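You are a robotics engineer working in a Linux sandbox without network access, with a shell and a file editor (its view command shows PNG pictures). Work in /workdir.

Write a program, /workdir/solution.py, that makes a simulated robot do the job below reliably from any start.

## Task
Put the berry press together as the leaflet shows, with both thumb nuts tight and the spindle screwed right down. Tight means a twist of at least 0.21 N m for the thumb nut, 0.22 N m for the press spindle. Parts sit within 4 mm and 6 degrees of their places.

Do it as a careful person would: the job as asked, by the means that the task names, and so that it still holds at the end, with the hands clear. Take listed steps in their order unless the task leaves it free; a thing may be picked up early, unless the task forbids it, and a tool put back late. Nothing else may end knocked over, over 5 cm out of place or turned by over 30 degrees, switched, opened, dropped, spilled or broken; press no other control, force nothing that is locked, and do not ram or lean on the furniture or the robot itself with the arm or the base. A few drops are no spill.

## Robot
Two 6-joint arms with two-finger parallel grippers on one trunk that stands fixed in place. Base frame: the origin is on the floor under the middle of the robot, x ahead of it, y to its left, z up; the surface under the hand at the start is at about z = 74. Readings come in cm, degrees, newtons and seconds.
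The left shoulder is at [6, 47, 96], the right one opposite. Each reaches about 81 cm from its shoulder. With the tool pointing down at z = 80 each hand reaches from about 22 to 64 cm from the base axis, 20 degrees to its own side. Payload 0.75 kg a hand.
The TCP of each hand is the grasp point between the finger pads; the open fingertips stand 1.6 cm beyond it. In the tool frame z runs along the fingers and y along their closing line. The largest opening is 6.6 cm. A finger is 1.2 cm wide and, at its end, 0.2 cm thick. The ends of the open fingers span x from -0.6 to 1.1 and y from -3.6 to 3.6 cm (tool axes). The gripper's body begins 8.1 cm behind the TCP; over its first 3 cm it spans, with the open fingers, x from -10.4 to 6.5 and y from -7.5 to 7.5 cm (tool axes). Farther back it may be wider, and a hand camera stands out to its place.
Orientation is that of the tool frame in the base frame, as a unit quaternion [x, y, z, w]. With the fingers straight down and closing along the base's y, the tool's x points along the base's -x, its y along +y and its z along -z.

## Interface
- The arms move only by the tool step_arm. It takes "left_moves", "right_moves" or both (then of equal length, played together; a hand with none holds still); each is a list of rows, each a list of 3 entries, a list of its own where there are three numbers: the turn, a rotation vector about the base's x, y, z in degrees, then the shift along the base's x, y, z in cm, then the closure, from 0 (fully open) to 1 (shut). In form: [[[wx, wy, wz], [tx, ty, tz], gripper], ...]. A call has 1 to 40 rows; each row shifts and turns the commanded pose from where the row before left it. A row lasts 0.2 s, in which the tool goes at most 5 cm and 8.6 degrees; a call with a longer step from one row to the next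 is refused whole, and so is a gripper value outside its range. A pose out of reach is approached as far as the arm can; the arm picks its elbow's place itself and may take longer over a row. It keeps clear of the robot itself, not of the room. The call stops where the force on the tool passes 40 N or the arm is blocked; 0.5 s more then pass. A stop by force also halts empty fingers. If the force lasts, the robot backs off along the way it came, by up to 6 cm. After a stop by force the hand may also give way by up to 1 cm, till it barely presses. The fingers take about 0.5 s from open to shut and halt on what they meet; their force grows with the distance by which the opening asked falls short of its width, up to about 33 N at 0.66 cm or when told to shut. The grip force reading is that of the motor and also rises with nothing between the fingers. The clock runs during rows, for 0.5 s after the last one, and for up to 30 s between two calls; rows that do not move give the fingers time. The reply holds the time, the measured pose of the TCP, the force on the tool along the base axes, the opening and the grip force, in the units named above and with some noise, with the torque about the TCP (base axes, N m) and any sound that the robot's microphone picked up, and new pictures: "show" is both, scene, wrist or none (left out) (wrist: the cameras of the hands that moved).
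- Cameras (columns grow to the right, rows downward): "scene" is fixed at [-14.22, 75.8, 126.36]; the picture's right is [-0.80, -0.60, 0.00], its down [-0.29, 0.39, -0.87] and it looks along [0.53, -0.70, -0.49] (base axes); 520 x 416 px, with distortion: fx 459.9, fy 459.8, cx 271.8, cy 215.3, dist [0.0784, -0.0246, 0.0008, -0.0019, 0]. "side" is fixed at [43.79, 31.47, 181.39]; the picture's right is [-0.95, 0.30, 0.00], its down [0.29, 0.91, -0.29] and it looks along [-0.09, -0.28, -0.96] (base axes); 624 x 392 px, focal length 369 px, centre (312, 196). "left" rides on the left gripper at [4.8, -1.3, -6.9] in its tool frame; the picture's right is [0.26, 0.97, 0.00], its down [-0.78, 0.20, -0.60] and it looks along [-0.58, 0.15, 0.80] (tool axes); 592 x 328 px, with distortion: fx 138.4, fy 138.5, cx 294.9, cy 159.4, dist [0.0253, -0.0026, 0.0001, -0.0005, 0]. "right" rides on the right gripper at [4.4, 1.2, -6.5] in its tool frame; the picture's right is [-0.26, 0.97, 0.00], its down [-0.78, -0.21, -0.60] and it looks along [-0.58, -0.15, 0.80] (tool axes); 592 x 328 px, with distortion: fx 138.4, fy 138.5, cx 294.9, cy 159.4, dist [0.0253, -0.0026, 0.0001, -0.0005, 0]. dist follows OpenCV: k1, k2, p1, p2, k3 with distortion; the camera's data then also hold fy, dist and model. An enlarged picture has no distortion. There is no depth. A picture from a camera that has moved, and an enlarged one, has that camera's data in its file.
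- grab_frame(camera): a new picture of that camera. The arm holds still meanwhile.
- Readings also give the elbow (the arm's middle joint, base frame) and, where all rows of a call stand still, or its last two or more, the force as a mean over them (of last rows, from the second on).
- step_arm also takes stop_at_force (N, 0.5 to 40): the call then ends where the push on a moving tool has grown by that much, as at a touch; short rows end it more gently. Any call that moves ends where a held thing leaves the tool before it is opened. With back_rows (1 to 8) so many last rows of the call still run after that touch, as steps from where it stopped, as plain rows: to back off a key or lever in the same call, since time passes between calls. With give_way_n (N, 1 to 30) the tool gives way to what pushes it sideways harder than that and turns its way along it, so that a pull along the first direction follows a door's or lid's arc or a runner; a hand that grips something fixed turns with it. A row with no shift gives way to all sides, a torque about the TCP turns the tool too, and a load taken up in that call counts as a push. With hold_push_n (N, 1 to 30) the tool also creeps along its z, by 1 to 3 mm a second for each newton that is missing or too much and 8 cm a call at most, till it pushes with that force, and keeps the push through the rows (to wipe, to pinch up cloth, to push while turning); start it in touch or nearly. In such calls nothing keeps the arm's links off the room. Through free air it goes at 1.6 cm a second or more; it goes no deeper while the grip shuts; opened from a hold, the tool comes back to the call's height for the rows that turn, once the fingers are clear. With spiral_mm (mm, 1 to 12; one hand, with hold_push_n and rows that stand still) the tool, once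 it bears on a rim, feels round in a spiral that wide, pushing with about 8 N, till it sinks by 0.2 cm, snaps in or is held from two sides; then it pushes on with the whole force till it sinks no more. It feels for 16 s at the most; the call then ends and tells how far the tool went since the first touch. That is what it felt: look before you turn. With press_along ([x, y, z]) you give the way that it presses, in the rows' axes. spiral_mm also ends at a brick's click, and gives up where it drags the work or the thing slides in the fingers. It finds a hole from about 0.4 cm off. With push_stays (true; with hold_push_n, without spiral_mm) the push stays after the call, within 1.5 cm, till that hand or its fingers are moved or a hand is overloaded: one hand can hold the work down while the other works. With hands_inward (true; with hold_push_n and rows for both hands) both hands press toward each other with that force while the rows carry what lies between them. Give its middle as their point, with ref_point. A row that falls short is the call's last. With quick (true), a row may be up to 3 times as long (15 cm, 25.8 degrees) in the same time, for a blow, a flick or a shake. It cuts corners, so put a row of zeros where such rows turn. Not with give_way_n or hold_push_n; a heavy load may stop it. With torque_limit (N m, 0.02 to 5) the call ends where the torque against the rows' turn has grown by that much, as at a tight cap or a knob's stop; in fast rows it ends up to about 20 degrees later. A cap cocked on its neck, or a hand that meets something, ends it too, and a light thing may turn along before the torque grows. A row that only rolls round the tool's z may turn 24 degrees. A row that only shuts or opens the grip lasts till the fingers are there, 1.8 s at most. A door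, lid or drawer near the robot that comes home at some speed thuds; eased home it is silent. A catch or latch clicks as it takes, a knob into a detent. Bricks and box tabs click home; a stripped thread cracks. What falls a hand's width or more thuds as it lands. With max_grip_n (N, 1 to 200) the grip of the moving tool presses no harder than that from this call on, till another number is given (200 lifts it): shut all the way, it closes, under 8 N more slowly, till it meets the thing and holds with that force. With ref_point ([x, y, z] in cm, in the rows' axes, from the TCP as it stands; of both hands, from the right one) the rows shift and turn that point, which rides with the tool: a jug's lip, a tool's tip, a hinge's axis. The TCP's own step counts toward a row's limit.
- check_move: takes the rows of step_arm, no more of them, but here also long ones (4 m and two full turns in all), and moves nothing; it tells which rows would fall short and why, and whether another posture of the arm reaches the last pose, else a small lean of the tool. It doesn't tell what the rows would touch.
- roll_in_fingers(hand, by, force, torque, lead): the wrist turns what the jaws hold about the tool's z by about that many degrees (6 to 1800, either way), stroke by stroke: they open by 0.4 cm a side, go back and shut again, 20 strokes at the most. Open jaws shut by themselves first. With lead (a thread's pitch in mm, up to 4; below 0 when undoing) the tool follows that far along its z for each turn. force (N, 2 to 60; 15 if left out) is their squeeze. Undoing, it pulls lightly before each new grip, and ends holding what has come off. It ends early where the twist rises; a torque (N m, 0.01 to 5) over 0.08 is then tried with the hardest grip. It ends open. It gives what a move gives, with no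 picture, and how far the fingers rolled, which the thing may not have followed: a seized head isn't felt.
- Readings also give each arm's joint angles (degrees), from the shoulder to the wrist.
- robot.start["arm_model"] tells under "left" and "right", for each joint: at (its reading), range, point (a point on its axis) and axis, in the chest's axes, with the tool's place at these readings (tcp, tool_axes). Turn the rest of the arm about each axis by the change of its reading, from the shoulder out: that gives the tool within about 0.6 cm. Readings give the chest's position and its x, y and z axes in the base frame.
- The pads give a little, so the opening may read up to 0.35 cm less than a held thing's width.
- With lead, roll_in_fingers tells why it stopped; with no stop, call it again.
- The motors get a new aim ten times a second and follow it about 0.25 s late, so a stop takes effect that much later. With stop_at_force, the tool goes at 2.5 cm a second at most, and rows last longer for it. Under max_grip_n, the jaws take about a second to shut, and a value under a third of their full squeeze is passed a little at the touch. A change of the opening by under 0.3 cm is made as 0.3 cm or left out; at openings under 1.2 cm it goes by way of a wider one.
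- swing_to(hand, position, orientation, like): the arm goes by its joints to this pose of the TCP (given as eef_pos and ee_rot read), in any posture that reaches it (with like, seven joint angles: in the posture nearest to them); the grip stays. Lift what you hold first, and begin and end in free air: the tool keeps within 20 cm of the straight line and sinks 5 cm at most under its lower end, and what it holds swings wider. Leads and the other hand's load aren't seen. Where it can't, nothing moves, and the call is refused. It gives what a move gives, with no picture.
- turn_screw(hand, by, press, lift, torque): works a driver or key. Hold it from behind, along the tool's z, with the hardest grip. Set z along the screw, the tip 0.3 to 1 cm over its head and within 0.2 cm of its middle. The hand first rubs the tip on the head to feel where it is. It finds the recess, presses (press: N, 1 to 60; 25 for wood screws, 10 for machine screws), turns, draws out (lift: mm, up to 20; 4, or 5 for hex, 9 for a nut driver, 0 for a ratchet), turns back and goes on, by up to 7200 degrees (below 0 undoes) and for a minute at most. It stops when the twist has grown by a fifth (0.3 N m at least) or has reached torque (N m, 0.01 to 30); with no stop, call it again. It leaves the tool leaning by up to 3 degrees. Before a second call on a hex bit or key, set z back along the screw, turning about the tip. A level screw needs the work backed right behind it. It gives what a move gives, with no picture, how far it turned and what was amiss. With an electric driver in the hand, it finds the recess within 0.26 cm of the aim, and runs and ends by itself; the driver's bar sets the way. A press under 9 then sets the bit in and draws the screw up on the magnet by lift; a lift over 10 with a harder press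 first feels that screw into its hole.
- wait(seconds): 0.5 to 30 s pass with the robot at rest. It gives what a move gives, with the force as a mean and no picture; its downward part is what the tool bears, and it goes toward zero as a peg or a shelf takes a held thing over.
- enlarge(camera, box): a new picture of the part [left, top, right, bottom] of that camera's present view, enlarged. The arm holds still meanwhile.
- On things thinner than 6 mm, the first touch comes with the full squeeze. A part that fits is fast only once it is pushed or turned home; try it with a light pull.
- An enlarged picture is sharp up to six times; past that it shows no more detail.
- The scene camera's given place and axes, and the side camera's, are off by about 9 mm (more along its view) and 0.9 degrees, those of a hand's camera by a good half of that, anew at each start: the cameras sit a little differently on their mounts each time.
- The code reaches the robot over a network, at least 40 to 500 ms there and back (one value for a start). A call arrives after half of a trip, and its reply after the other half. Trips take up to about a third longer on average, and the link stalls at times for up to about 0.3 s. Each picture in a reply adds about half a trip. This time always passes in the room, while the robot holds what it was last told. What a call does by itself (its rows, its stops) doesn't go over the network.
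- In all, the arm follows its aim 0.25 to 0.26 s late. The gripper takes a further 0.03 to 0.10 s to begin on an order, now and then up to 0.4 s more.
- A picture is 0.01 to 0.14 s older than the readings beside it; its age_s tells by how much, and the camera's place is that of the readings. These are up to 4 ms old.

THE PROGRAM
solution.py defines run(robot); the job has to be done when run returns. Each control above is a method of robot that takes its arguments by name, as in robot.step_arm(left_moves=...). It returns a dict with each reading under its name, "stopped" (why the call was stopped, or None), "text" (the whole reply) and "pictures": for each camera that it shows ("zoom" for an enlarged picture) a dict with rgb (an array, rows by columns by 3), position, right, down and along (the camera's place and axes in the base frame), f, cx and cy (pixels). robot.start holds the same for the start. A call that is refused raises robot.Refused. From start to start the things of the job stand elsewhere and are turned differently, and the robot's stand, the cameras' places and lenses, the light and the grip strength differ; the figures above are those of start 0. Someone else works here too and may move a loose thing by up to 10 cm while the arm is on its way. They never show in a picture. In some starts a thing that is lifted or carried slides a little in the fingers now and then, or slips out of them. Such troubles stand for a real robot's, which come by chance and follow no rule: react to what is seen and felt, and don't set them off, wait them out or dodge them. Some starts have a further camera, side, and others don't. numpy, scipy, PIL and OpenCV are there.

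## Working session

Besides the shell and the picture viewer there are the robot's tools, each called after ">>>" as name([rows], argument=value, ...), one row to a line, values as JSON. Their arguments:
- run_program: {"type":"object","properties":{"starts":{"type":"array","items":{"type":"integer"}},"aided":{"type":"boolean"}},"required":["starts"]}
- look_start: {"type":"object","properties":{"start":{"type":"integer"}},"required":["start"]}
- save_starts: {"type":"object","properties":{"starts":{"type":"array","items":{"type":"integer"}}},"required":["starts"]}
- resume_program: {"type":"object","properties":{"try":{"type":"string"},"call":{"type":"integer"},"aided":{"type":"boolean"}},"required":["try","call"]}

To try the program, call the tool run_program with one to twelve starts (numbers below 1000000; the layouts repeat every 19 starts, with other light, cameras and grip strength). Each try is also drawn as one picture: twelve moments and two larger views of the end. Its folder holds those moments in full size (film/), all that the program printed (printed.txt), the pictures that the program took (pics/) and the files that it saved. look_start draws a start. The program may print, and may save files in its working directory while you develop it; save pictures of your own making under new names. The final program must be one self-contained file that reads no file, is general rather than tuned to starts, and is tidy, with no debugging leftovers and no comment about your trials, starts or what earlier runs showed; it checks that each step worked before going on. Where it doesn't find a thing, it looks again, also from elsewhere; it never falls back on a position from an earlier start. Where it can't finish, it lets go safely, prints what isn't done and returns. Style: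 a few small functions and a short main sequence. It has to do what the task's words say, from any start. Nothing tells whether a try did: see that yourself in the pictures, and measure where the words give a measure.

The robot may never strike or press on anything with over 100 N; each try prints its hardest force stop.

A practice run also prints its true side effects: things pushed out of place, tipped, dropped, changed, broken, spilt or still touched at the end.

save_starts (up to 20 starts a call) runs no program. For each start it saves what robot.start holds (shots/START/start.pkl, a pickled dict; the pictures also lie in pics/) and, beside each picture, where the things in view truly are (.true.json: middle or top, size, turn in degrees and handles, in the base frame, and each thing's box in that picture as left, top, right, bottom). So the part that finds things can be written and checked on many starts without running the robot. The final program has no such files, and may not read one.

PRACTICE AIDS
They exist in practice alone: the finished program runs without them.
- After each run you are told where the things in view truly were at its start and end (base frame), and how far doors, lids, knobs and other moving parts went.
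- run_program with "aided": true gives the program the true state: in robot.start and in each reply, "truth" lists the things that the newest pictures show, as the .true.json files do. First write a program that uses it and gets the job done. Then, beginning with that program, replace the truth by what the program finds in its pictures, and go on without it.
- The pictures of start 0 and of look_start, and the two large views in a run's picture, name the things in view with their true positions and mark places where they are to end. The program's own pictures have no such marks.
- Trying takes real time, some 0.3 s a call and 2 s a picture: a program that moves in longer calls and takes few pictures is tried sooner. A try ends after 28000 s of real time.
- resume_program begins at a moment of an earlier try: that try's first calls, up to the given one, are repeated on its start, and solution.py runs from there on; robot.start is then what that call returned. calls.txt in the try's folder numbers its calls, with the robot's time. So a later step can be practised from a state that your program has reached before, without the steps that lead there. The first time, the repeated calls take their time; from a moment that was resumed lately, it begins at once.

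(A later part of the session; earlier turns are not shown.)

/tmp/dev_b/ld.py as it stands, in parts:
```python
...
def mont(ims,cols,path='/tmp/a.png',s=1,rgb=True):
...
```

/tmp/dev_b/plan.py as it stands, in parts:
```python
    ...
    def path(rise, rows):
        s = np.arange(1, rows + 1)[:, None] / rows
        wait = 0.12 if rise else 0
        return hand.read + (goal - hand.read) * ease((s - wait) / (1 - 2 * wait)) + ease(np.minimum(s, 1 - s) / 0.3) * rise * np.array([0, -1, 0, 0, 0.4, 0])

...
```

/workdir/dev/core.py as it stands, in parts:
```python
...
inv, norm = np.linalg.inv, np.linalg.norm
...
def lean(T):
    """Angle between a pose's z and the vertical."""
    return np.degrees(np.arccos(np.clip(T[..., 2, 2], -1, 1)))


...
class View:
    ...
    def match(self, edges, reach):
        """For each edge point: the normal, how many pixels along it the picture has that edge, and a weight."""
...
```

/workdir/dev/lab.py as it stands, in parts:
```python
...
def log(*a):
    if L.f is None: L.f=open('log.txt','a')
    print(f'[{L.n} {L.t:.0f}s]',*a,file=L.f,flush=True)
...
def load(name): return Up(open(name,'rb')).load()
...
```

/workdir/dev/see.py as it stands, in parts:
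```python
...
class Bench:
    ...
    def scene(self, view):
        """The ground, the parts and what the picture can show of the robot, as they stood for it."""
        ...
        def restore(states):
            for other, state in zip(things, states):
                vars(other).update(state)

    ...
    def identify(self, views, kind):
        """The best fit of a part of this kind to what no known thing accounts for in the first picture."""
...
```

```bash
cd /workdir/dev; cat lab.py; cat ../lg.sh ../bm.sh ../m.sh; cat sub.py; ls ../runs ../shots | head -80
```

```text
from act import *
import pickle,time,os,sys,functools,traceback
np.set_printoptions(precision=2,suppress=True,linewidth=220)
KINDS={k.name:k for k in [*SEATS,BASE]}; KIND={'oak stave':STAVE,'basket hoop':HOOP,'press ram':RAM,'hollow post':POST,'press beam':BEAM,'thumb nut':NUT,'press spindle':SPINDLE}
BASES={0:(45,7),7:(45,7),10:(45,7),1:(45,2),11:(45,2),2:(50,-8),3:(40,-8),15:(40,-8),4:(40,2),5:(40,2),8:(40,2),6:(55,-3),9:(45,-13),16:(45,-13),12:(45,-3),13:(45,-3),14:(55,2),17:(55,2),18:(45,-8)}
class L: n=0; t=0; truth=[]; robot=None; bench=None; k=0; f=None; start=0; last={}
def log(*a):
    if L.f is None: L.f=open('log.txt','a')
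    print(f'[{L.n} {L.t:.0f}s]',*a,file=L.f,flush=True)
class Rec:
    def __init__(s,robot):
        s.r=robot; s.start=robot.start; s.Refused=robot.Refused; L.robot=s; L.truth=robot.start.get('truth',[])
        L.start=int(os.getcwd().split('start')[-1])
    def __getattr__(s,n):
        f=getattr(s.r,n)
        def g(**k):
            r=f(**k); L.n+=1; L.t=r.get('t',L.t); L.truth=r.get('truth') or L.truth
            if 't' in r: L.last=r
            if r.get('stopped'): log('STOPPED',r['stopped'])
            for line in r.get('text','').split('\n'):
                if 'sound' in line.lower() or 'heard' in line.lower(): log('SOUND',line)
            return r
        return g
def true_of(part):
    T=L.truth['things'] if isinstance(L.truth,dict) else L.truth
    c=[(np.array(t['centre'])-[*BASES[L.start%19],75.2]-part.middle,t) for t in T if KIND.get(t['name']) is part.kind and 'centre' in t]
    if not c: return ''
    d,t=min(c,key=lambda x:norm(x[0])); return f"true-est {d} tilt {t['tilt']} yaw {t['yaw']}"
class Pk(pickle.Pickler):
    def persistent_id(s,o):
        if isinstance(o,Kind): return ('kind',o.name)
        if o is L.robot and o is not None: return ('robot',)
class Up(pickle.Unpickler):
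    def persistent_load(s,p): return KINDS[p[1]] if p[0]=='kind' else L.robot
    def find_class(s,m,n): return globals()[n] if n in globals() and not m.startswith(('numpy','scipy')) else super().find_class(m,n)
class Box: pass
def dump(o,name):
    mod=sys.modules.setdefault(Bench.__module__,Box())
    for c in (Bench,Eye,Hand,Part,View,Spot,Hop,Edges): setattr(mod,c.__name__,c)
    with open(name,'wb') as f: Pk(f).dump(o)
def load(name): return Up(open(name,'rb')).load()
def checkpoint(bench,*more): dump((L.n,bench,*more),f'ck{L.n}.pkl'); log('CHECKPOINT')
def draw(bench,view,wanted=None,s=1):
    sc=bench.scene(view); e=view.outline(sc,wanted if wanted is not None else range(1,len(GROUND)+len(bench.parts)+2),4)
    im=cv2.resize(np.clip(view.rgb,0,255).astype(np.uint8),None,fx=s,fy=s,interpolation=cv2.INTER_CUBIC)
    if len(e.point):
        _,miss,w=view.match(e,4)
        for p,m,ww in zip((view.project(e.point)+.5)*s-.5,miss,w):
            cv2.circle(im,(int(round(p[0])),int(round(p[1]))),1 if s>1 or view.f[0]>200 else 0,(0,255,0) if abs(m)<max(1.2,view.f[0]/250) and ww>.3 else (255,0,0),-1)
    return im
def wrap(owner,name,after=None,before=None):
    f=globals()[name] if owner is None else getattr(owner,name)
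    @functools.wraps(f)
    def g(*a,**k):
        pre=before(*a,**k) if before else None
        r=f(*a,**k)
        if after: after(r,pre,*a,**k)
        return r
    if owner is None: globals()[name]=g
    else: setattr(owner,name,g)
SEEN=[]
def snap(bench,tag=''):
    os.makedirs('ov',exist_ok=True)
    if SEEN:
        im=np.hstack([cv2.resize(x,(x.shape[1]*328//x.shape[0],328),interpolation=cv2.INTER_AREA) for x in (draw(bench,v) for v in SEEN[-3:])]); cv2.putText(im,f'{L.n} {tag}',(5,322),0,.5,(255,255,0),1)
        cv2.imwrite(f'ov/{L.n:04d}.jpg',im[...,::-1])
    SEEN.clear()
def slim(v):
    import copy
    w=copy.copy(v); w.maps={}; w.rgb=np.clip(v.rgb+.5,0,255).astype(np.uint8); return w
def keep(bench,views,*more):
    os.makedirs('st',exist_ok=True)
    for h in (*bench.hands,bench.eye): h.lens.rgb=None; h.lens.valid=None
    dump((bench,[slim(v) for v in views],*more),f'st/{L.n:04d}.pkl')
def restore(name):
    b,views,*more=load(name)
    for v in views: v.rgb=v.rgb.astype(np.float32)
    return (b,views,*more)
def instrument():
    for c in Hand,Eye: wrap(c,'picture',lambda r,pre,*a,**k:SEEN.append(r))
    wrap(Bench,'set_eye',lambda r,pre,b:(log(f'eye q{r:.2f}',gap(pre,b.eye.pose),gap(shift(),b.base.pose)),keep(b,SEEN[-3:]),snap(b)),lambda b:b.eye.pose)
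    def looked(r,pre,b,hand,part=None,*a,**k):
        if not part: r=0
        log(f'look {hand.side[0]} b{b.bearing:.2f} q{r:.2f} hand',gap(pre[0],hand.pose),*([part.kind.name,gap(pre[1],part.pose),'at',part.middle,f'lean {lean(part.pose):.1f}',true_of(part)] if part else []),'base',gap(shift(),b.base.pose)[[0,1,5]])
        keep(b,SEEN[-3:],b.parts.index(part) if part else None); snap(b,f'q{r:.2f}')
    wrap(Bench,'look',looked,lambda b,hand,part=None,*a,**k:(hand.pose,part.pose if part else None))
    def ident(r,pre,b,views,kind):
        view=views[0]
        if r[1] is None or len(views)<2: return
        log(f'identify {kind.name} q{r[0]:.2f}',r[1].middle,f'lean {lean(r[1].pose):.0f}',true_of(r[1])); keep(b,views,kind)
        b.parts.append(r[1]); os.makedirs('ov',exist_ok=True); cv2.imwrite(f'ov/{L.n:04d}i.jpg',np.hstack([cv2.resize(x,(x.shape[1]*328//x.shape[0],328)) for x in (draw(b,v,[b.index(r[1])]) for v in views)])[...,::-1]); b.parts.pop()
    wrap(Bench,'identify',ident)
    wrap(Bench,'pin',lambda r,pre,b,t,v,w,wi,en:log(f'pin {t.side if t in b.hands else t.kind.name} q{r:.2f}',gap(pre,t.pose)) if wi and (r<.35 or norm(gap(pre,t.pose)[:3])>1) else 0,lambda b,t,*a:t.pose)
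    def fol(r,pre,h,path,*a,**k):
        log(f'  follow {len(path)} miss',gap(h.tool_at(path[-1]),h.pose),'F',h.force.round(1),'M',h.torque,'lead',h.lead[1:3],*(['foot',h.load.pose[:3,3]] if h.load else []))
    wrap(Hand,'follow',fol)
    wrap(Hand,'haul',lambda r,pre,h,way:log('HAUL',way,gap(pre,h.pose),'F',h.force.round(1),h.opening),lambda h,*a:h.pose)
    wrap(Hand,'send',lambda r,pre,h,rows,*a,**k:log('   send',h.pose[:3,3],'F',h.force.round(1),h.opening) if len(rows)==3 else 0)
    wrap(Hand,'open_to',lambda r,pre,h,o,*a,**k:log(f'  open {o:.2f} -> {h.opening} F{L.last[h.side+"_grasp_force"]}',gap(pre,h.pose)),lambda h,*a,**k:h.pose)
    def planned(r,pre,b,parts,goals,*a,**k):
        log('PLAN',parts[0].kind.name,*((r.part.middle,r.hand.side,r.width,f'tilt {180-lean(r.part.pose@r.grasp):.0f}>{180-lean((r.spot.pose@r.turn)@r.grasp):.0f} to',(r.spot.pose@r.turn)[:3,3],r.hand.joints_for((r.spot.pose@r.turn)@r.grasp).round()) if r else ['NONE']))
    wrap(None,'plan',planned)
    wrap(None,'plan_stroke',lambda r,pre,b,p:log('STROKE',p.kind.name,p.pose[:3,3],r[1],*([r[0].hand.side,f'tilt {180-lean(r[0].grasp):.0f}'] if r[0] else [])))
    wrap(None,'turn_once',lambda r,pre,b,p:log('TURNED',r))
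    wrap(None,'forget',lambda r,pre,b,p:log('FORGET',p.kind.name,p.middle,true_of(p)))
    wrap(None,'persist',lambda r,pre,b,step,*a,**k:(log('DONE' if r else 'FAILED',step.__name__,getattr(a[0],'name',getattr(getattr(a[0],'kind',0),'name','')) if a else '',f'mishaps {b.mishaps} cpu {time.process_time():.0f}'),checkpoint(b)))
    init=Mishap.__init__
    Mishap.__init__=lambda s,*a:(init(s,*a),log('MISHAP',*a))[0]
def resume(robot,path):
    Rec(robot); L.n,*r=load('/workdir/runs/'+path); return r
def guarded(f):
    @functools.wraps(f)
    def g(robot):
        instrument()
        try: f(robot)
        except SystemExit: pass
        except Exception: t=traceback.format_exc(); log(t); print('CRASH',t[-350:])
    return g
#!/bin/bash
# lg.sh run from to : compact log
awk -v a=$2 -v b=$3 '{n=substr($1,2)+0; if(n>=a&&n<=b)print}' runs/$1/log.txt | sed 's/ M \[[^]]*\]//; s/  */ /g; s/\[ /[/g; s/ \]/]/g; s/ hand \[[^]]*\]//; s/ lead \[[^]]*\]//; s/\(miss \[[^ ]* [^ ]* [^ ]*\)[^]]*/\1/; s/ [0-9]*s\]/]/; s/\([^0-9]\)0\./\1./g; s/follow/f/' | grep -v ' open ' | cut -c1-200
#!/bin/bash
# base movements in a run
python - $1 <<'P'
import re,sys,numpy as np
last=None;plan=''
for l in open(f'/workdir/runs/{sys.argv[1]}/log.txt'):
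    if 'PLAN' in l or 'STROKE' in l: plan=re.sub(r'\s+',' ',l)[:130]
    m=re.search(r'^\[(\d+).* look .*base \[([^\]]*)\]$',l.strip())
    if m:
        b=np.array(m[2].split(),float)
        if last is not None and (np.abs(b-last)*[1,1,.2]).max()>.4 and 'PLAN base' not in plan: print(m[1],last,'->',b,plan)
        last=b
P
#!/bin/bash
# m.sh run pattern cols [scale] : montage of overlays
python - "$@" <<'P'
import sys,glob,cv2; sys.path.insert(0,'/workdir/dev'); from ld import mont
fs=[]
for p in sys.argv[2].split(','): fs+=sorted(glob.glob(f'/workdir/runs/{sys.argv[1]}/ov/{p.zfill(4) if p.isdigit() else p}.jpg'))
print([f.split('/')[-1][:-4] for f in fs]); mont([cv2.imread(f) for f in fs],int(sys.argv[3]),rgb=False,s=float(sys.argv[4]) if len(sys.argv)>4 else 1)
P
def sub(f,a,b):
    s=open('/workdir/dev/'+f).read(); assert s.count(a)==1,(f,a,s.count(a)); open('/workdir/dev/'+f,'w').write(s.replace(a,b))
../runs:
002_start3
003_start3
004_start1
004_start14
004_start8
005_start8
006_start8
007_start1
007_start8
008_start1
008_start8
009_start1
009_start17
009_start4
010_start14
010_start17
010_start4
010_start7
011_start1
012_start1
013_start1
013_start16
013_start3
014_start1
014_start16
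014_start3
015_start3
016_start16
016_start3
017_start3
018_start3
019_start15
019_start3
020_start15
021_start15
022_start15
023_start15
024_start15
025_start15
026_start15
027_start1
027_start14
027_start17
027_start6
028_start14
029_start14
030_start1
030_start14
030_start2
030_start3
030_start4
030_start9
031_start1
032_start1
033_start1

../shots:
0
1
10
11
12
13
14
15
16
17
18
2
3
4
5
6
7
8
9
```

```bash
cd /workdir; for r in 027_start6 027_start17 030_start2 030_start4 030_start9 030_start14 030_start3; do echo == $r; grep -E "identify" runs/$r/log.txt | sed 's/  */ /g' | cut -c1-170; grep DONE runs/$r/log.txt | tail -1; done; cat dev/o15.py; free -m; du -sh runs; df -h /workdir | tail -1
```

```text
== 027_start6
[23 25s] identify beam q0.60 [-17.48 33.85 0.43] lean 88 true-est [-0.52 -0.15 0.57] tilt 0 yaw 105.0
[25 25s] identify ram q0.75 [-18.22 -3.92 4.81] lean 0 true-est [ 0.02 -0.18 -0.11] tilt 0 yaw 176.0
[27 25s] identify nut q0.66 [ -9.51 -27.88 1.21] lean 1 true-est [ 0.11 -1.02 -0.41] tilt 0 yaw -95.0
[29 25s] identify nut q0.41 [-20.12 -17.62 -0.4 ] lean 69 true-est [0.02 0.12 0.2 ] tilt 25 yaw 155.0
[34 43s] identify spindle q0.12 [ 11.29 -37.21 1.3 ] lean 92 true-est [-6.29 4.21 2.4 ] tilt 0 yaw -90.0
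[38 49s] identify hoop q0.43 [-10.41 -41.28 0.5 ] lean 9 true-est [0.01 0.08 0. ] tilt 9 yaw 82.0
[52 84s] DONE make_room  mishaps 0 cpu 27
== 027_start17
[23 24s] identify beam q0.48 [-21.28 15.68 0.48] lean 87 true-est [-0.12 -0.08 -0.08] tilt 90 yaw 92.0
[25 24s] identify nut q0.49 [-19.9 -20.62 -0.04] lean 53 true-est [-0.2 0.12 0.04] tilt 52 yaw -136.0
[30 39s] identify hoop q0.71 [ -4.44 -20.62 0.77] lean 0 true-est [-0.06 0.12 0.03] tilt 0 yaw -90.0
[32 39s] identify ram q0.47 [-13.15 -41.26 4.24] lean 21 true-est [0.05 0.16 0.06] tilt 21 yaw -27.0
[34 39s] identify spindle q0.19 [ 9.41 -37.02 1.14] lean 74 true-est [-4.41 4.02 2.56] tilt 0 yaw -90.0
[85 125s] DONE make_room  mishaps 0 cpu 35
== 030_start2
[23 31s] identify beam q0.68 [-16.93 19.71 0.99] lean 0 true-est [ 0.03 -0.01 0.01] tilt 0 yaw -81.0
[25 31s] identify ram q0.15 [-26.31 -25.96 1.67] lean 113 true-est [ 17.11 -15.04 2.63] tilt 23 yaw -100.0
[27 31s] identify nut q0.63 [-20.01 -18. 0.01] lean 25 true-est [-0.09 -0.4 -0.11] tilt 24 yaw -56.0
[32 50s] identify hoop q0.64 [ -4.5 -20.55 0.8 ] lean 0 true-est [ 0. 0.05 -0. ] tilt 0 yaw -90.0
[34 50s] identify ram q0.39 [ -9.14 -41.14 4.25] lean 23 true-est [-0.06 0.14 0.05] tilt 23 yaw -100.0
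[36 50s] identify spindle q0.48 [ 7.2 -30.26 1.07] lean 89 true-est [0. 0.06 0.03] tilt 90 yaw 89.0
[38 50s] identify nut q0.18 [ -7.37 -39.55 0.27] lean 9 true-est [-4.53 7.65 0.53] tilt 0 yaw 164.0
[42 65s] identify ram q0.47 [ -9.24 -41.09 4.29] lean 23 true-est [0.04 0.09 0.01] tilt 23 yaw -100.0
[50 78s] identify nut q0.70 [-11.9 -31.98 0.81] lean 0 true-est [ 0. 0.08 -0.01] tilt 0 yaw 164.0
[915 1511s] DONE fill post mishaps 0 cpu 263
== 030_start4
[23 23s] identify hoop q0.20 [11.48 5.5 3.64] lean 53 true-est [-15.98 -26. -2.84] tilt 0 yaw -90.0
[25 23s] identify beam q0.62 [-17.45 23.88 0.99] lean 1 true-est [0.05 0.02 0.01] tilt 0 yaw 100.0
[27 23s] identify nut q0.37 [-20.19 -17.01 0.33] lean 93 true-est [-0.11 -0.19 -0.23] tilt 90 yaw -91.0
[29 23s] identify nut q0.36 [-20.19 -16.98 0.36] lean 93 true-est [-0.11 -0.22 -0.26] tilt 90 yaw -91.0
[34 41s] identify hoop q0.61 [ -4.47 -20.59 0.8 ] lean 0 true-est [-0.03 0.09 -0. ] tilt 0 yaw -90.0
[36 41s] identify ram q0.35 [ -5.18 -37.33 2.6 ] lean 94 true-est [-0.82 2.53 2.1 ] tilt 0 yaw -143.0
[40 49s] identify ram q0.72 [ -5.91 -34.94 4.73] lean 0 true-est [-0.09 0.14 -0.03] tilt 0 yaw -143.0
[42 49s] identify nut q0.50 [-18.82 -32.42 0.77] lean 5 true-est [-0.08 0.12 0.03] tilt 0 yaw -13.0
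[44 49s] identify nut q0.43 [-20.26 -17.45 0.2 ] lean 92 true-est [-0.04 0.25 -0.1 ] tilt 90 yaw -91.0
[933 1153s] DONE fill beam mishaps 3 cpu 218
== 030_start9
[23 32s] identify beam q0.88 [-6.46 41.43 -0.22] lean 0 true-est [-0.04 -0.13 0.02] tilt 0 yaw 4.0
[25 32s] identify nut q0.69 [-19.99 -15.89 0.2 ] lean 56 true-est [-0.01 -0.21 -0.1 ] tilt 56 yaw 92.0
[30 50s] identify hoop q0.68 [ -4.5 -20.54 0.8 ] lean 0 true-est [0. 0.04 0. ] tilt 0 yaw -90.0
[32 50s] identify ram q0.73 [ 8.48 -37.94 4.68] lean 0 true-est [-0.08 0.14 0.02] tilt 0 yaw 125.0
[34 50s] identify spindle q0.46 [ 2.67 -30.87 1.04] lean 91 true-est [0.03 0.17 0.06] tilt 90 yaw 150.0
[38 63s] identify nut q0.74 [-15.52 -30.1 0.78] lean 1 true-est [0.02 0.1 0.02] tilt 0 yaw -90.0
[735 1301s] DONE fill beam mishaps 0 cpu 194
== 030_start14
[25 28s] identify beam q0.72 [-18.31 13.08 0.92] lean 0 true-est [0.01 0.12 0.08] tilt 0 yaw -84.0
[27 28s] identify ram q0.70 [ -6.87 -35.71 4.79] lean 0 true-est [-0.03 -0.09 -0.09] tilt 0 yaw 150.0
[29 28s] identify nut q0.65 [-20.35 -21.97 -0.2 ] lean 23 true-est [ 0.05 0.17 -0. ] tilt 23 yaw -93.0
[31 28s] identify nut q0.53 [-18.4 -32.5 0.83] lean 0 true-est [ 0. 0. -0.03] tilt 0 yaw -132.0
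[36 49s] identify hoop q0.76 [ -4.49 -20.55 0.8 ] lean 0 true-est [-0.01 0.05 -0. ] tilt 0 yaw -90.0
[38 49s] identify spindle q0.42 [ 10.87 -29.5 1.23] lean 113 true-est [-0.17 0.1 0.17] tilt 112 yaw 122.0
[814 1237s] identify ram q0.88 [-10.26 -28.38 4.72] lean 0 true-est [-0.04 0.08 -0.02] tilt 0 yaw 153.0
[784 1184s] DONE fill hoop mishaps 2 cpu 190
== 030_start3
[23 33s] identify beam q0.78 [-17.35 18.17 1.01] lean 1 true-est [ 0.05 0.03 -0.01] tilt 0 yaw 81.0
[25 33s] identify nut q0.60 [-16.38 -13.79 0.81] lean 0 true-est [-0.02 0.09 -0.01] tilt 0 yaw 96.0
[30 50s] identify hoop q0.66 [ -4.5 -20.53 0.81] lean 0 true-est [-0. 0.03 -0.01] tilt 0 yaw -90.0
[32 50s] identify ram q0.63 [ -7.62 -32.27 4.77] lean 0 true-est [ 0.02 0.07 -0.07] tilt 0 yaw 7.0
[34 50s] identify spindle q0.44 [ 10.26 -28.67 1.13] lean 90 true-est [-0.06 -0.03 -0.03] tilt 90 yaw -113.0
[38 64s] identify nut q0.63 [-17.73 -32.49 0.8 ] lean 2 true-est [0.03 0.09 0. ] tilt 0 yaw -139.0
[835 1522s] identify beam q0.60 [-13.49 16.09 1.88] lean 8 true-est [ 0.39 0.01 -0.08] tilt 172 yaw 34.0
[678 1244s] DONE fill post mishaps 0 cpu 183
import sys; from lab import *
for a in sys.argv[2:]:
    b,v,i=restore(f'/workdir/runs/{sys.argv[1]}/st/{int(a):04d}.pkl'); p=b.parts[i]; p0=p.pose; p.loosen(spread(.1,1))
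    b.settle(v,[b.index(p)],[p]); print(a,p.kind.name,[round(b.support(x,[b.index(p)]),2) for x in v],gap(p0,p.pose))
               total        used        free      shared  buff/cache   available
Mem:            3984         326        3703          13         156        3658
Swap:              0           0           0
5.6G	runs
/dev/vda        252G  7.0G   75G   9% /
```

```bash
cd /workdir; ./m.sh 027_start6 '0023i,0027i,0029i,0034i,0038i' 2 0.7; cp /tmp/a.png /tmp/a1.png; ls runs/027_start6/ runs/027_start6/pics | head -70; cat runs/027_start6/log.txt | grep -v -E 'follow|send|open' | sed 's/  */ /g' | cut -c1-200
```

```text
['0023i', '0027i', '0029i', '0034i', '0038i']
runs/027_start6/:
calls.txt
ck52.pkl
ck67.pkl
film
film.png
log.txt
ov
pics
printed.txt
solution.py
st

runs/027_start6/pics:
000_left.json
000_left.png
000_right.json
000_right.png
000_scene.json
000_scene.png
000_side.json
000_side.png
001_left.json
001_left.png
003_zoom.json
003_zoom.png
005_zoom.json
005_zoom.png
008_left.json
008_left.png
009_right.json
009_right.png
011_zoom.json
011_zoom.png
013_zoom.json
013_zoom.png
016_right.json
016_right.png
020_zoom.json
020_zoom.png
021_zoom.json
021_zoom.png
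022_zoom.json
022_zoom.png
025_left.json
025_left.png
026_zoom.json
026_zoom.png
027_zoom.json
027_zoom.png
028_zoom.json
028_zoom.png
029_zoom.json
029_zoom.png
030_zoom.json
030_zoom.png
032_zoom.json
032_zoom.png
033_zoom.json
033_zoom.png
034_zoom.json
034_zoom.png
038_right.json
038_right.png
039_zoom.json
039_zoom.png
041_zoom.json
041_zoom.png
043_right.json
043_right.png
[7 6s] look l b0.49 q0.00 hand [ 0.24 0.29 -0.1 -1.13 0.75 0.38] base [-0.04 -0.08 -0. ]
[14 11s] pin right q0.47 [ 1.26 -0.05 0.04 -0.57 1.53 -5.24]
[14 11s] look r b0.47 q0.00 hand [ 1.34 0.09 0.26 -0.8 1.77 -5.32] base [-0. -0.03 0.47]
[19 19s] eye q0.67 [-0.37 0.44 0.09 -0.35 -0.09 0.17] [ 0.04 -0.04 0. 0. -0. -0.02]
[21 25s] look l b0.60 q0.00 hand [ 0.03 0.42 0.12 -0.16 -0.3 -0.3 ] base [ 0.04 -0.04 -0.01]
[23 25s] identify beam q0.60 [-17.48 33.85 0.43] lean 88 true-est [-0.52 -0.15 0.57] tilt 0 yaw 105.0
[25 25s] identify ram q0.75 [-18.22 -3.92 4.81] lean 0 true-est [ 0.02 -0.18 -0.11] tilt 0 yaw 176.0
[27 25s] identify nut q0.66 [ -9.51 -27.88 1.21] lean 1 true-est [ 0.11 -1.02 -0.41] tilt 0 yaw -95.0
[29 25s] identify nut q0.41 [-20.12 -17.62 -0.4 ] lean 69 true-est [0.02 0.12 0.2 ] tilt 25 yaw 155.0
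[32 43s] look r b0.52 q0.00 hand [ 0.04 0.26 -0.07 0.02 -0.08 0.18] base [ 0.04 -0.03 0.01]
[34 43s] identify spindle q0.12 [ 11.29 -37.21 1.3 ] lean 92 true-est [-6.29 4.21 2.4 ] tilt 0 yaw -90.0
[36 49s] look r b0.63 q0.00 hand [ 0.08 -0.01 -0.06 0.04 0.06 0.19] base [ 0.03 -0.03 -0.01]
[38 49s] identify hoop q0.43 [-10.41 -41.28 0.5 ] lean 9 true-est [0.01 0.08 0. ] tilt 9 yaw 82.0
[40 56s] pin base q0.00 [-0. 0. -0. -0. 0. -0.]
[40 56s] look r b0.72 q0.00 hand [0.07 0.27 0.12 0.14 0.04 0.24] base [ 0.03 -0.03 -0.01]
[42 60s] look r b0.57 q0.00 hand [ 0.19 0.02 0.01 0.08 -0.16 0.09] base [ 0.03 -0.03 -0. ]
[44 66s] pin base q0.00 [ 0. -0. 0. 0. 0. 0.]
[44 66s] look r b0.70 q0.00 hand [-0.04 -0.02 -0.07 0.06 0.09 0.18] base [ 0.03 -0.03 -0. ]
[47 71s] look l b0.52 q0.00 hand [ 0.34 0.04 0.08 -0.16 -0.04 0.06] base [ 0.03 -0.02 -0.01]
[49 76s] pin base q0.00 [ 0. 0. -0. 0. 0. 0.]
[49 76s] look l b0.67 q0.00 hand [ 0.09 -0.12 0.14 -0.16 -0.08 -0.04] base [ 0.03 -0.02 -0.01]
[52 84s] look r b0.68 q0.00 hand [ 0.04 0.06 0.13 0. -0.07 0.14] base [ 0.04 -0.05 -0.01]
[52 84s] WORK [ -7.5 -13.5] []
[52 84s] DONE make_room mishaps 0 cpu 27
[52 84s] CHECKPOINT
[52 84s] PLAN base [-1.35 -0.05 8.2 ] right 2.22 tilt 8>8 to [ -7.5 -13.5 0. ] [46. 44. 91. -9. 39. 49.]
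[56 90s] look r b0.48 q0.69 hand [-0.02 0.07 0.04 0.03 0.13 0.03] base [ 0.02 0.02 0.02 -0.04 -0.13 0.03] at [-1.35 -0.03 8.22] lean 0.1 base [ 0.06 -0.03 0.02]
[61 103s] STOPPED stopped in row 17 (right hand): the held thing left the tool; the commanded pose is now the measured one
[65 108s] pin right q0.29 [ 0.07 0.17 -0.07 0.03 0. 0.01]
[67 108s] pin base q0.66 [ 1.6 5.13 0.04 -0.07 0.04 15.92]
[67 108s] look r b0.29 q0.69 hand [ 0.02 0.08 -0.08 0.03 -0.09 0.13] base [ 1.61 5.07 0.02 -0.03 0.02 15.88] at [-3.83 -3.15 8.23] lean 0.1 base [-2.48 -2.78 15.62]
[67 108s] PLAN base NONE
[67 108s] MISHAP no grasp is found for the base
[67 108s] PLAN base NONE
[67 108s] MISHAP no grasp is found for the base
[67 108s] PLAN base NONE
[67 108s] MISHAP no grasp is found for the base
[67 108s] FAILED slide_base mishaps 3 cpu 32
[67 108s] CHECKPOINT
```

View /tmp/a1.png

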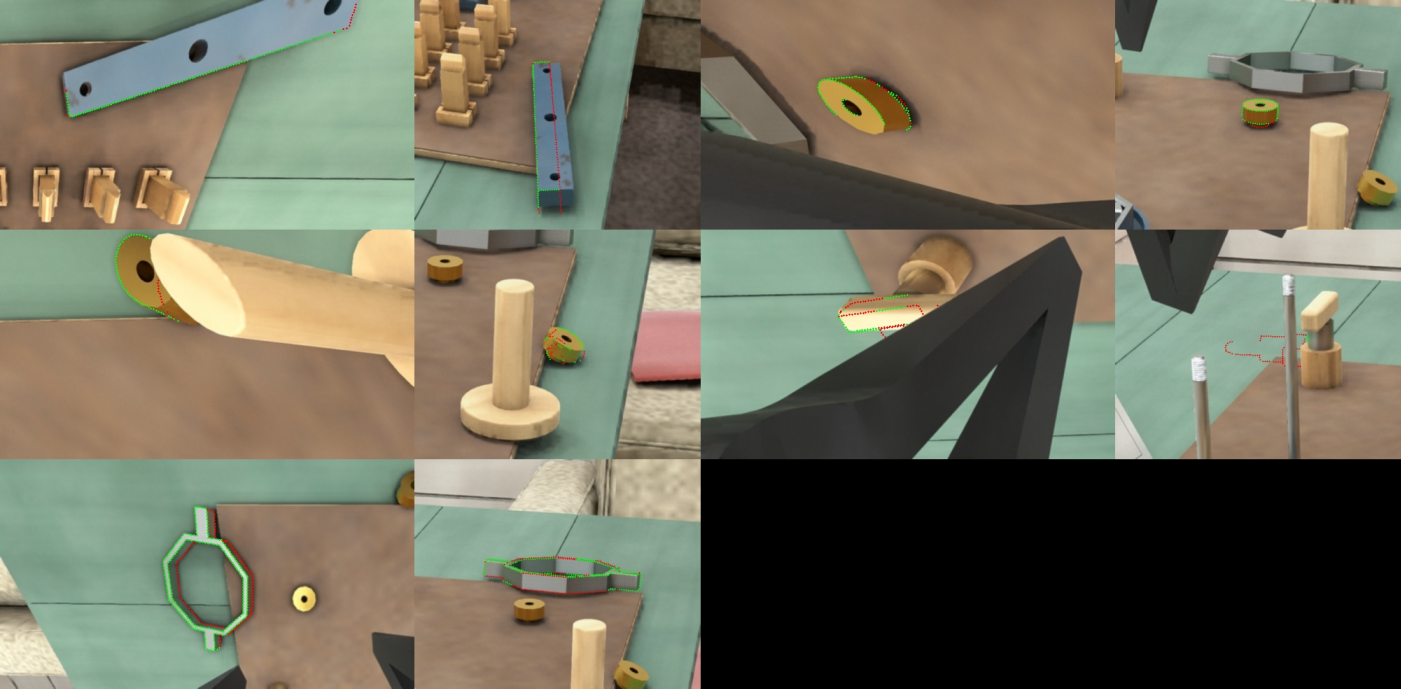

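```bash
cd /workdir/dev; cat > o17.py <<'P'
# offline identify on stored close-ups
import sys,re,glob,time; from lab import *
runs=sys.argv[1:] or [r.split('/')[-1] for r in sorted(glob.glob('/workdir/runs/027*')+glob.glob('/workdir/runs/030*'))]
tot=0
for r in runs:
    r,_,only=r.partition(':')
    for l in open(f'/workdir/runs/{r}/log.txt'):
        m=re.match(r'\[(\d+) .*identify (\w+) q(\S+) \[(.*?)\] lean (\d+) true-est \[(.*?)\] tilt (\d+)',l)
        if not m or only and m[1]!=only: continue
        try: b,v,kind=restore(f'/workdir/runs/{r}/st/{int(m[1]):04d}.pkl')
        except Exception as e: continue
        if not isinstance(kind,Kind): continue
        true=np.array(m[4].split(),float)+np.array(m[6].split(),float); t=time.time()
        q,p=b.identify(v,kind); tot+=time.time()-t
        e=norm(true-p.middle) if p else 99
        print(r,m[1],kind.name,'was',m[3],f'err {norm(np.array(m[6].split(),float)):.2f} lean {m[5]} | now q{q:.2f} err {e:.2f} lean {lean(p.pose) if p else 0:.0f} true {m[7]}','<<<' if q>.4 and (e>.45 or abs(lean(p.pose)-int(m[7]))>8) else '')
print(tot)
P
python o17.py; python - <<'P'
import json,glob
for s in range(19):
    f=sorted(glob.glob(f'/workdir/shots/{s}/**/*scene.true.json',recursive=True))
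    T={}
    for g in glob.glob(f'/workdir/shots/{s}/**/*.true.json',recursive=True):
        d=json.load(open(g)); d=d['things'] if isinstance(d,dict) else d
        for t in d:
            if t['name']=='press spindle': T=t
    print(s,T.get('centre'),T.get('tilt'),T.get('yaw'))
P
```

```text
027_start1 25 beam was 0.93 err 0.07 lean 1 | now q0.92 err 0.07 lean 1 true 0 
027_start1 27 ram was 0.25 err 4.66 lean 131 | now q0.23 err 4.62 lean 134 true 0 
027_start1 29 nut was 0.56 err 0.18 lean 54 | now q0.58 err 0.23 lean 55 true 53 
027_start1 34 hoop was 0.65 err 0.07 lean 0 | now q0.65 err 0.07 lean 0 true 0 
027_start1 36 ram was 0.82 err 0.10 lean 0 | now q0.82 err 0.09 lean 0 true 0 
027_start1 38 spindle was 0.60 err 0.07 lean 90 | now q0.74 err 0.07 lean 89 true 90 
027_start1 42 nut was 0.34 err 0.46 lean 117 | now q0.34 err 0.33 lean 59 true 22 
027_start14 25 beam was 0.71 err 0.13 lean 0 | now q0.71 err 0.13 lean 0 true 0 
027_start14 27 ram was 0.70 err 0.21 lean 0 | now q0.70 err 0.21 lean 0 true 0 
027_start14 29 nut was 0.68 err 0.06 lean 23 | now q0.68 err 0.06 lean 23 true 23 
027_start14 31 nut was 0.41 err 0.34 lean 11 | now q0.40 err 0.46 lean 11 true 0 
027_start14 36 hoop was 0.74 err 0.03 lean 0 | now q0.74 err 0.03 lean 0 true 0 
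027_start14 38 spindle was 0.42 err 0.22 lean 113 | now q0.45 err 0.21 lean 113 true 112 
027_start17 23 beam was 0.48 err 0.16 lean 87 | now q0.48 err 0.16 lean 87 true 90 
027_start17 25 nut was 0.49 err 0.24 lean 53 | now q0.48 err 0.61 lean 55 true 52 <<<
027_start17 30 hoop was 0.71 err 0.14 lean 0 | now q0.71 err 0.13 lean 0 true 0 
027_start17 32 ram was 0.47 err 0.18 lean 21 | now q0.47 err 0.17 lean 21 true 21 
027_start17 34 spindle was 0.19 err 6.49 lean 74 | now q0.21 err 5.98 lean 39 true 0 
027_start6 23 beam was 0.60 err 0.79 lean 88 | now q0.58 err 0.74 lean 88 true 0 <<<
027_start6 25 ram was 0.75 err 0.21 lean 0 | now q0.75 err 0.20 lean 0 true 0 
027_start6 27 nut was 0.66 err 1.10 lean 1 | now q0.66 err 1.10 lean 1 true 0 <<<
027_start6 29 nut was 0.41 err 0.23 lean 69 | now q0.42 err 0.10 lean 69 true 25 <<<
027_start6 34 spindle was 0.12 err 7.94 lean 92 | now q0.18 err 8.42 lean 90 true 0 
027_start6 38 hoop was 0.43 err 0.08 lean 9 | now q0.43 err 0.08 lean 9 true 9 
030_start1 25 beam was 0.88 err 0.06 lean 1 | now q0.88 err 0.06 lean 1 true 0 
030_start1 27 ram was 0.23 err 4.70 lean 135 | now q0.19 err 5.10 lean 127 true 0 
030_start1 29 nut was 0.58 err 0.19 lean 54 | now q0.58 err 0.29 lean 55 true 53 
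030_start1 34 hoop was 0.65 err 0.08 lean 0 | now q0.65 err 0.08 lean 0 true 0 
030_start1 36 ram was 0.85 err 0.09 lean 0 | now q0.85 err 0.09 lean 0 true 0 
030_start1 38 spindle was 0.59 err 0.07 lean 90 | now q0.74 err 0.06 lean 89 true 90 
030_start1 42 nut was 0.52 err 0.12 lean 20 | now q0.51 err 0.12 lean 20 true 22 
030_start14 25 beam was 0.72 err 0.14 lean 0 | now q0.72 err 0.14 lean 0 true 0 
030_start14 27 ram was 0.70 err 0.13 lean 0 | now q0.70 err 0.13 lean 0 true 0 
030_start14 29 nut was 0.65 err 0.18 lean 23 | now q0.65 err 0.17 lean 23 true 23 
030_start14 31 nut was 0.53 err 0.03 lean 0 | now q0.53 err 0.03 lean 0 true 0 
030_start14 36 hoop was 0.76 err 0.05 lean 0 | now q0.76 err 0.05 lean 0 true 0 
030_start14 38 spindle was 0.42 err 0.26 lean 113 | now q0.45 err 0.23 lean 113 true 112 
030_start14 814 ram was 0.88 err 0.09 lean 0 | now q0.88 err 0.10 lean 0 true 0 
030_start2 23 beam was 0.68 err 0.03 lean 0 | now q0.71 err 0.05 lean 1 true 0 
030_start2 25 ram was 0.15 err 22.93 lean 113 | now q0.15 err 21.83 lean 105 true 23 
030_start2 27 nut was 0.63 err 0.42 lean 25 | now q0.63 err 0.42 lean 25 true 24 
030_start2 32 hoop was 0.64 err 0.05 lean 0 | now q0.64 err 0.05 lean 0 true 0 
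030_start2 34 ram was 0.39 err 0.16 lean 23 | now q0.39 err 0.17 lean 23 true 23 
030_start2 36 spindle was 0.48 err 0.07 lean 89 | now q0.57 err 0.06 lean 89 true 90 
030_start2 38 nut was 0.18 err 8.91 lean 9 | now q0.18 err 8.20 lean 25 true 0 
030_start2 42 ram was 0.47 err 0.10 lean 23 | now q0.47 err 0.10 lean 23 true 23 
030_start2 50 nut was 0.70 err 0.08 lean 0 | now q0.70 err 0.08 lean 0 true 0 
030_start3 23 beam was 0.78 err 0.06 lean 1 | now q0.78 err 0.06 lean 1 true 0 
030_start3 25 nut was 0.60 err 0.09 lean 0 | now q0.60 err 0.09 lean 0 true 0 
030_start3 30 hoop was 0.66 err 0.03 lean 0 | now q0.66 err 0.03 lean 0 true 0 
030_start3 32 ram was 0.63 err 0.10 lean 0 | now q0.63 err 0.10 lean 0 true 0 
030_start3 34 spindle was 0.44 err 0.07 lean 90 | now q0.55 err 0.19 lean 85 true 90 
030_start3 38 nut was 0.63 err 0.09 lean 2 | now q0.62 err 0.09 lean 1 true 0 
030_start3 835 beam was 0.60 err 0.40 lean 8 | now q0.60 err 0.40 lean 8 true 172 <<<
030_start4 23 hoop was 0.20 err 30.65 lean 53 | now q0.23 err 30.82 lean 55 true 0 
030_start4 25 beam was 0.62 err 0.05 lean 1 | now q0.61 err 0.06 lean 1 true 0 
030_start4 27 nut was 0.37 err 0.32 lean 93 | now q0.35 err 0.39 lean 93 true 90 
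030_start4 29 nut was 0.36 err 0.36 lean 93 | now q0.37 err 0.40 lean 92 true 90 
030_start4 34 hoop was 0.61 err 0.09 lean 0 | now q0.61 err 0.09 lean 0 true 0 
030_start4 36 ram was 0.35 err 3.39 lean 94 | now q0.35 err 3.41 lean 94 true 0 
030_start4 40 ram was 0.72 err 0.17 lean 0 | now q0.72 err 0.17 lean 0 true 0 
030_start4 42 nut was 0.50 err 0.15 lean 5 | now q0.50 err 0.15 lean 5 true 0 
030_start4 44 nut was 0.43 err 0.27 lean 92 | now q0.43 err 0.27 lean 91 true 90 
030_start9 23 beam was 0.88 err 0.14 lean 0 | now q0.88 err 0.14 lean 0 true 0 
030_start9 25 nut was 0.69 err 0.23 lean 56 | now q0.70 err 0.23 lean 56 true 56 
030_start9 30 hoop was 0.68 err 0.04 lean 0 | now q0.67 err 0.04 lean 0 true 0 
030_start9 32 ram was 0.73 err 0.16 lean 0 | now q0.73 err 0.17 lean 0 true 0 
030_start9 34 spindle was 0.46 err 0.18 lean 91 | now q0.64 err 0.17 lean 90 true 90 
030_start9 38 nut was 0.74 err 0.10 lean 1 | now q0.73 err 0.11 lean 1 true 0 
90.50580072402954
0 [54.0, -20.5, 76.3] 90 -4.0
1 [46.2, -29.6, 76.3] 90 161.0
2 [57.2, -38.2, 76.3] 90 89.0
3 [50.2, -36.7, 76.3] 90 -113.0
4 [45.0, -31.0, 78.9] 0 -90.0
5 [40.6, -26.9, 76.3] 90 36.0
6 [60.0, -36.0, 78.9] 0 -90.0
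7 [51.7, -23.7, 76.3] 90 -147.0
8 [45.0, -31.0, 78.9] 0 -90.0
9 [47.7, -43.7, 76.3] 90 150.0
10 [47.5, -24.3, 76.3] 90 153.0
11 [50.0, -31.0, 78.9] 0 -90.0
12 [50.0, -36.0, 78.9] 0 -90.0
13 [55.4, -34.1, 76.3] 90 -46.0
14 [65.7, -27.4, 76.6] 112 122.0
15 [51.5, -41.6, 76.3] 90 -145.0
16 [58.2, -43.4, 75.4] 99 153.0
17 [60.0, -31.0, 78.9] 0 -90.0
18 [46.8, -39.6, 76.3] 90 169.0
```

```bash
cd /workdir; python - <<'P'
import sys,cv2; sys.path.insert(0,'dev'); from ld import mont
fs=['030_start2/ov/0034i','030_start2/ov/0042i','027_start17/ov/0032i','030_start4/ov/0027i','030_start4/ov/0044i','027_start17/ov/0023i','030_start14/ov/0038i','027_start1/ov/0042i']
mont([cv2.imread(f'runs/{f}.jpg') for f in fs],2,rgb=False,s=.85)
P
```

```text
(no output)
```

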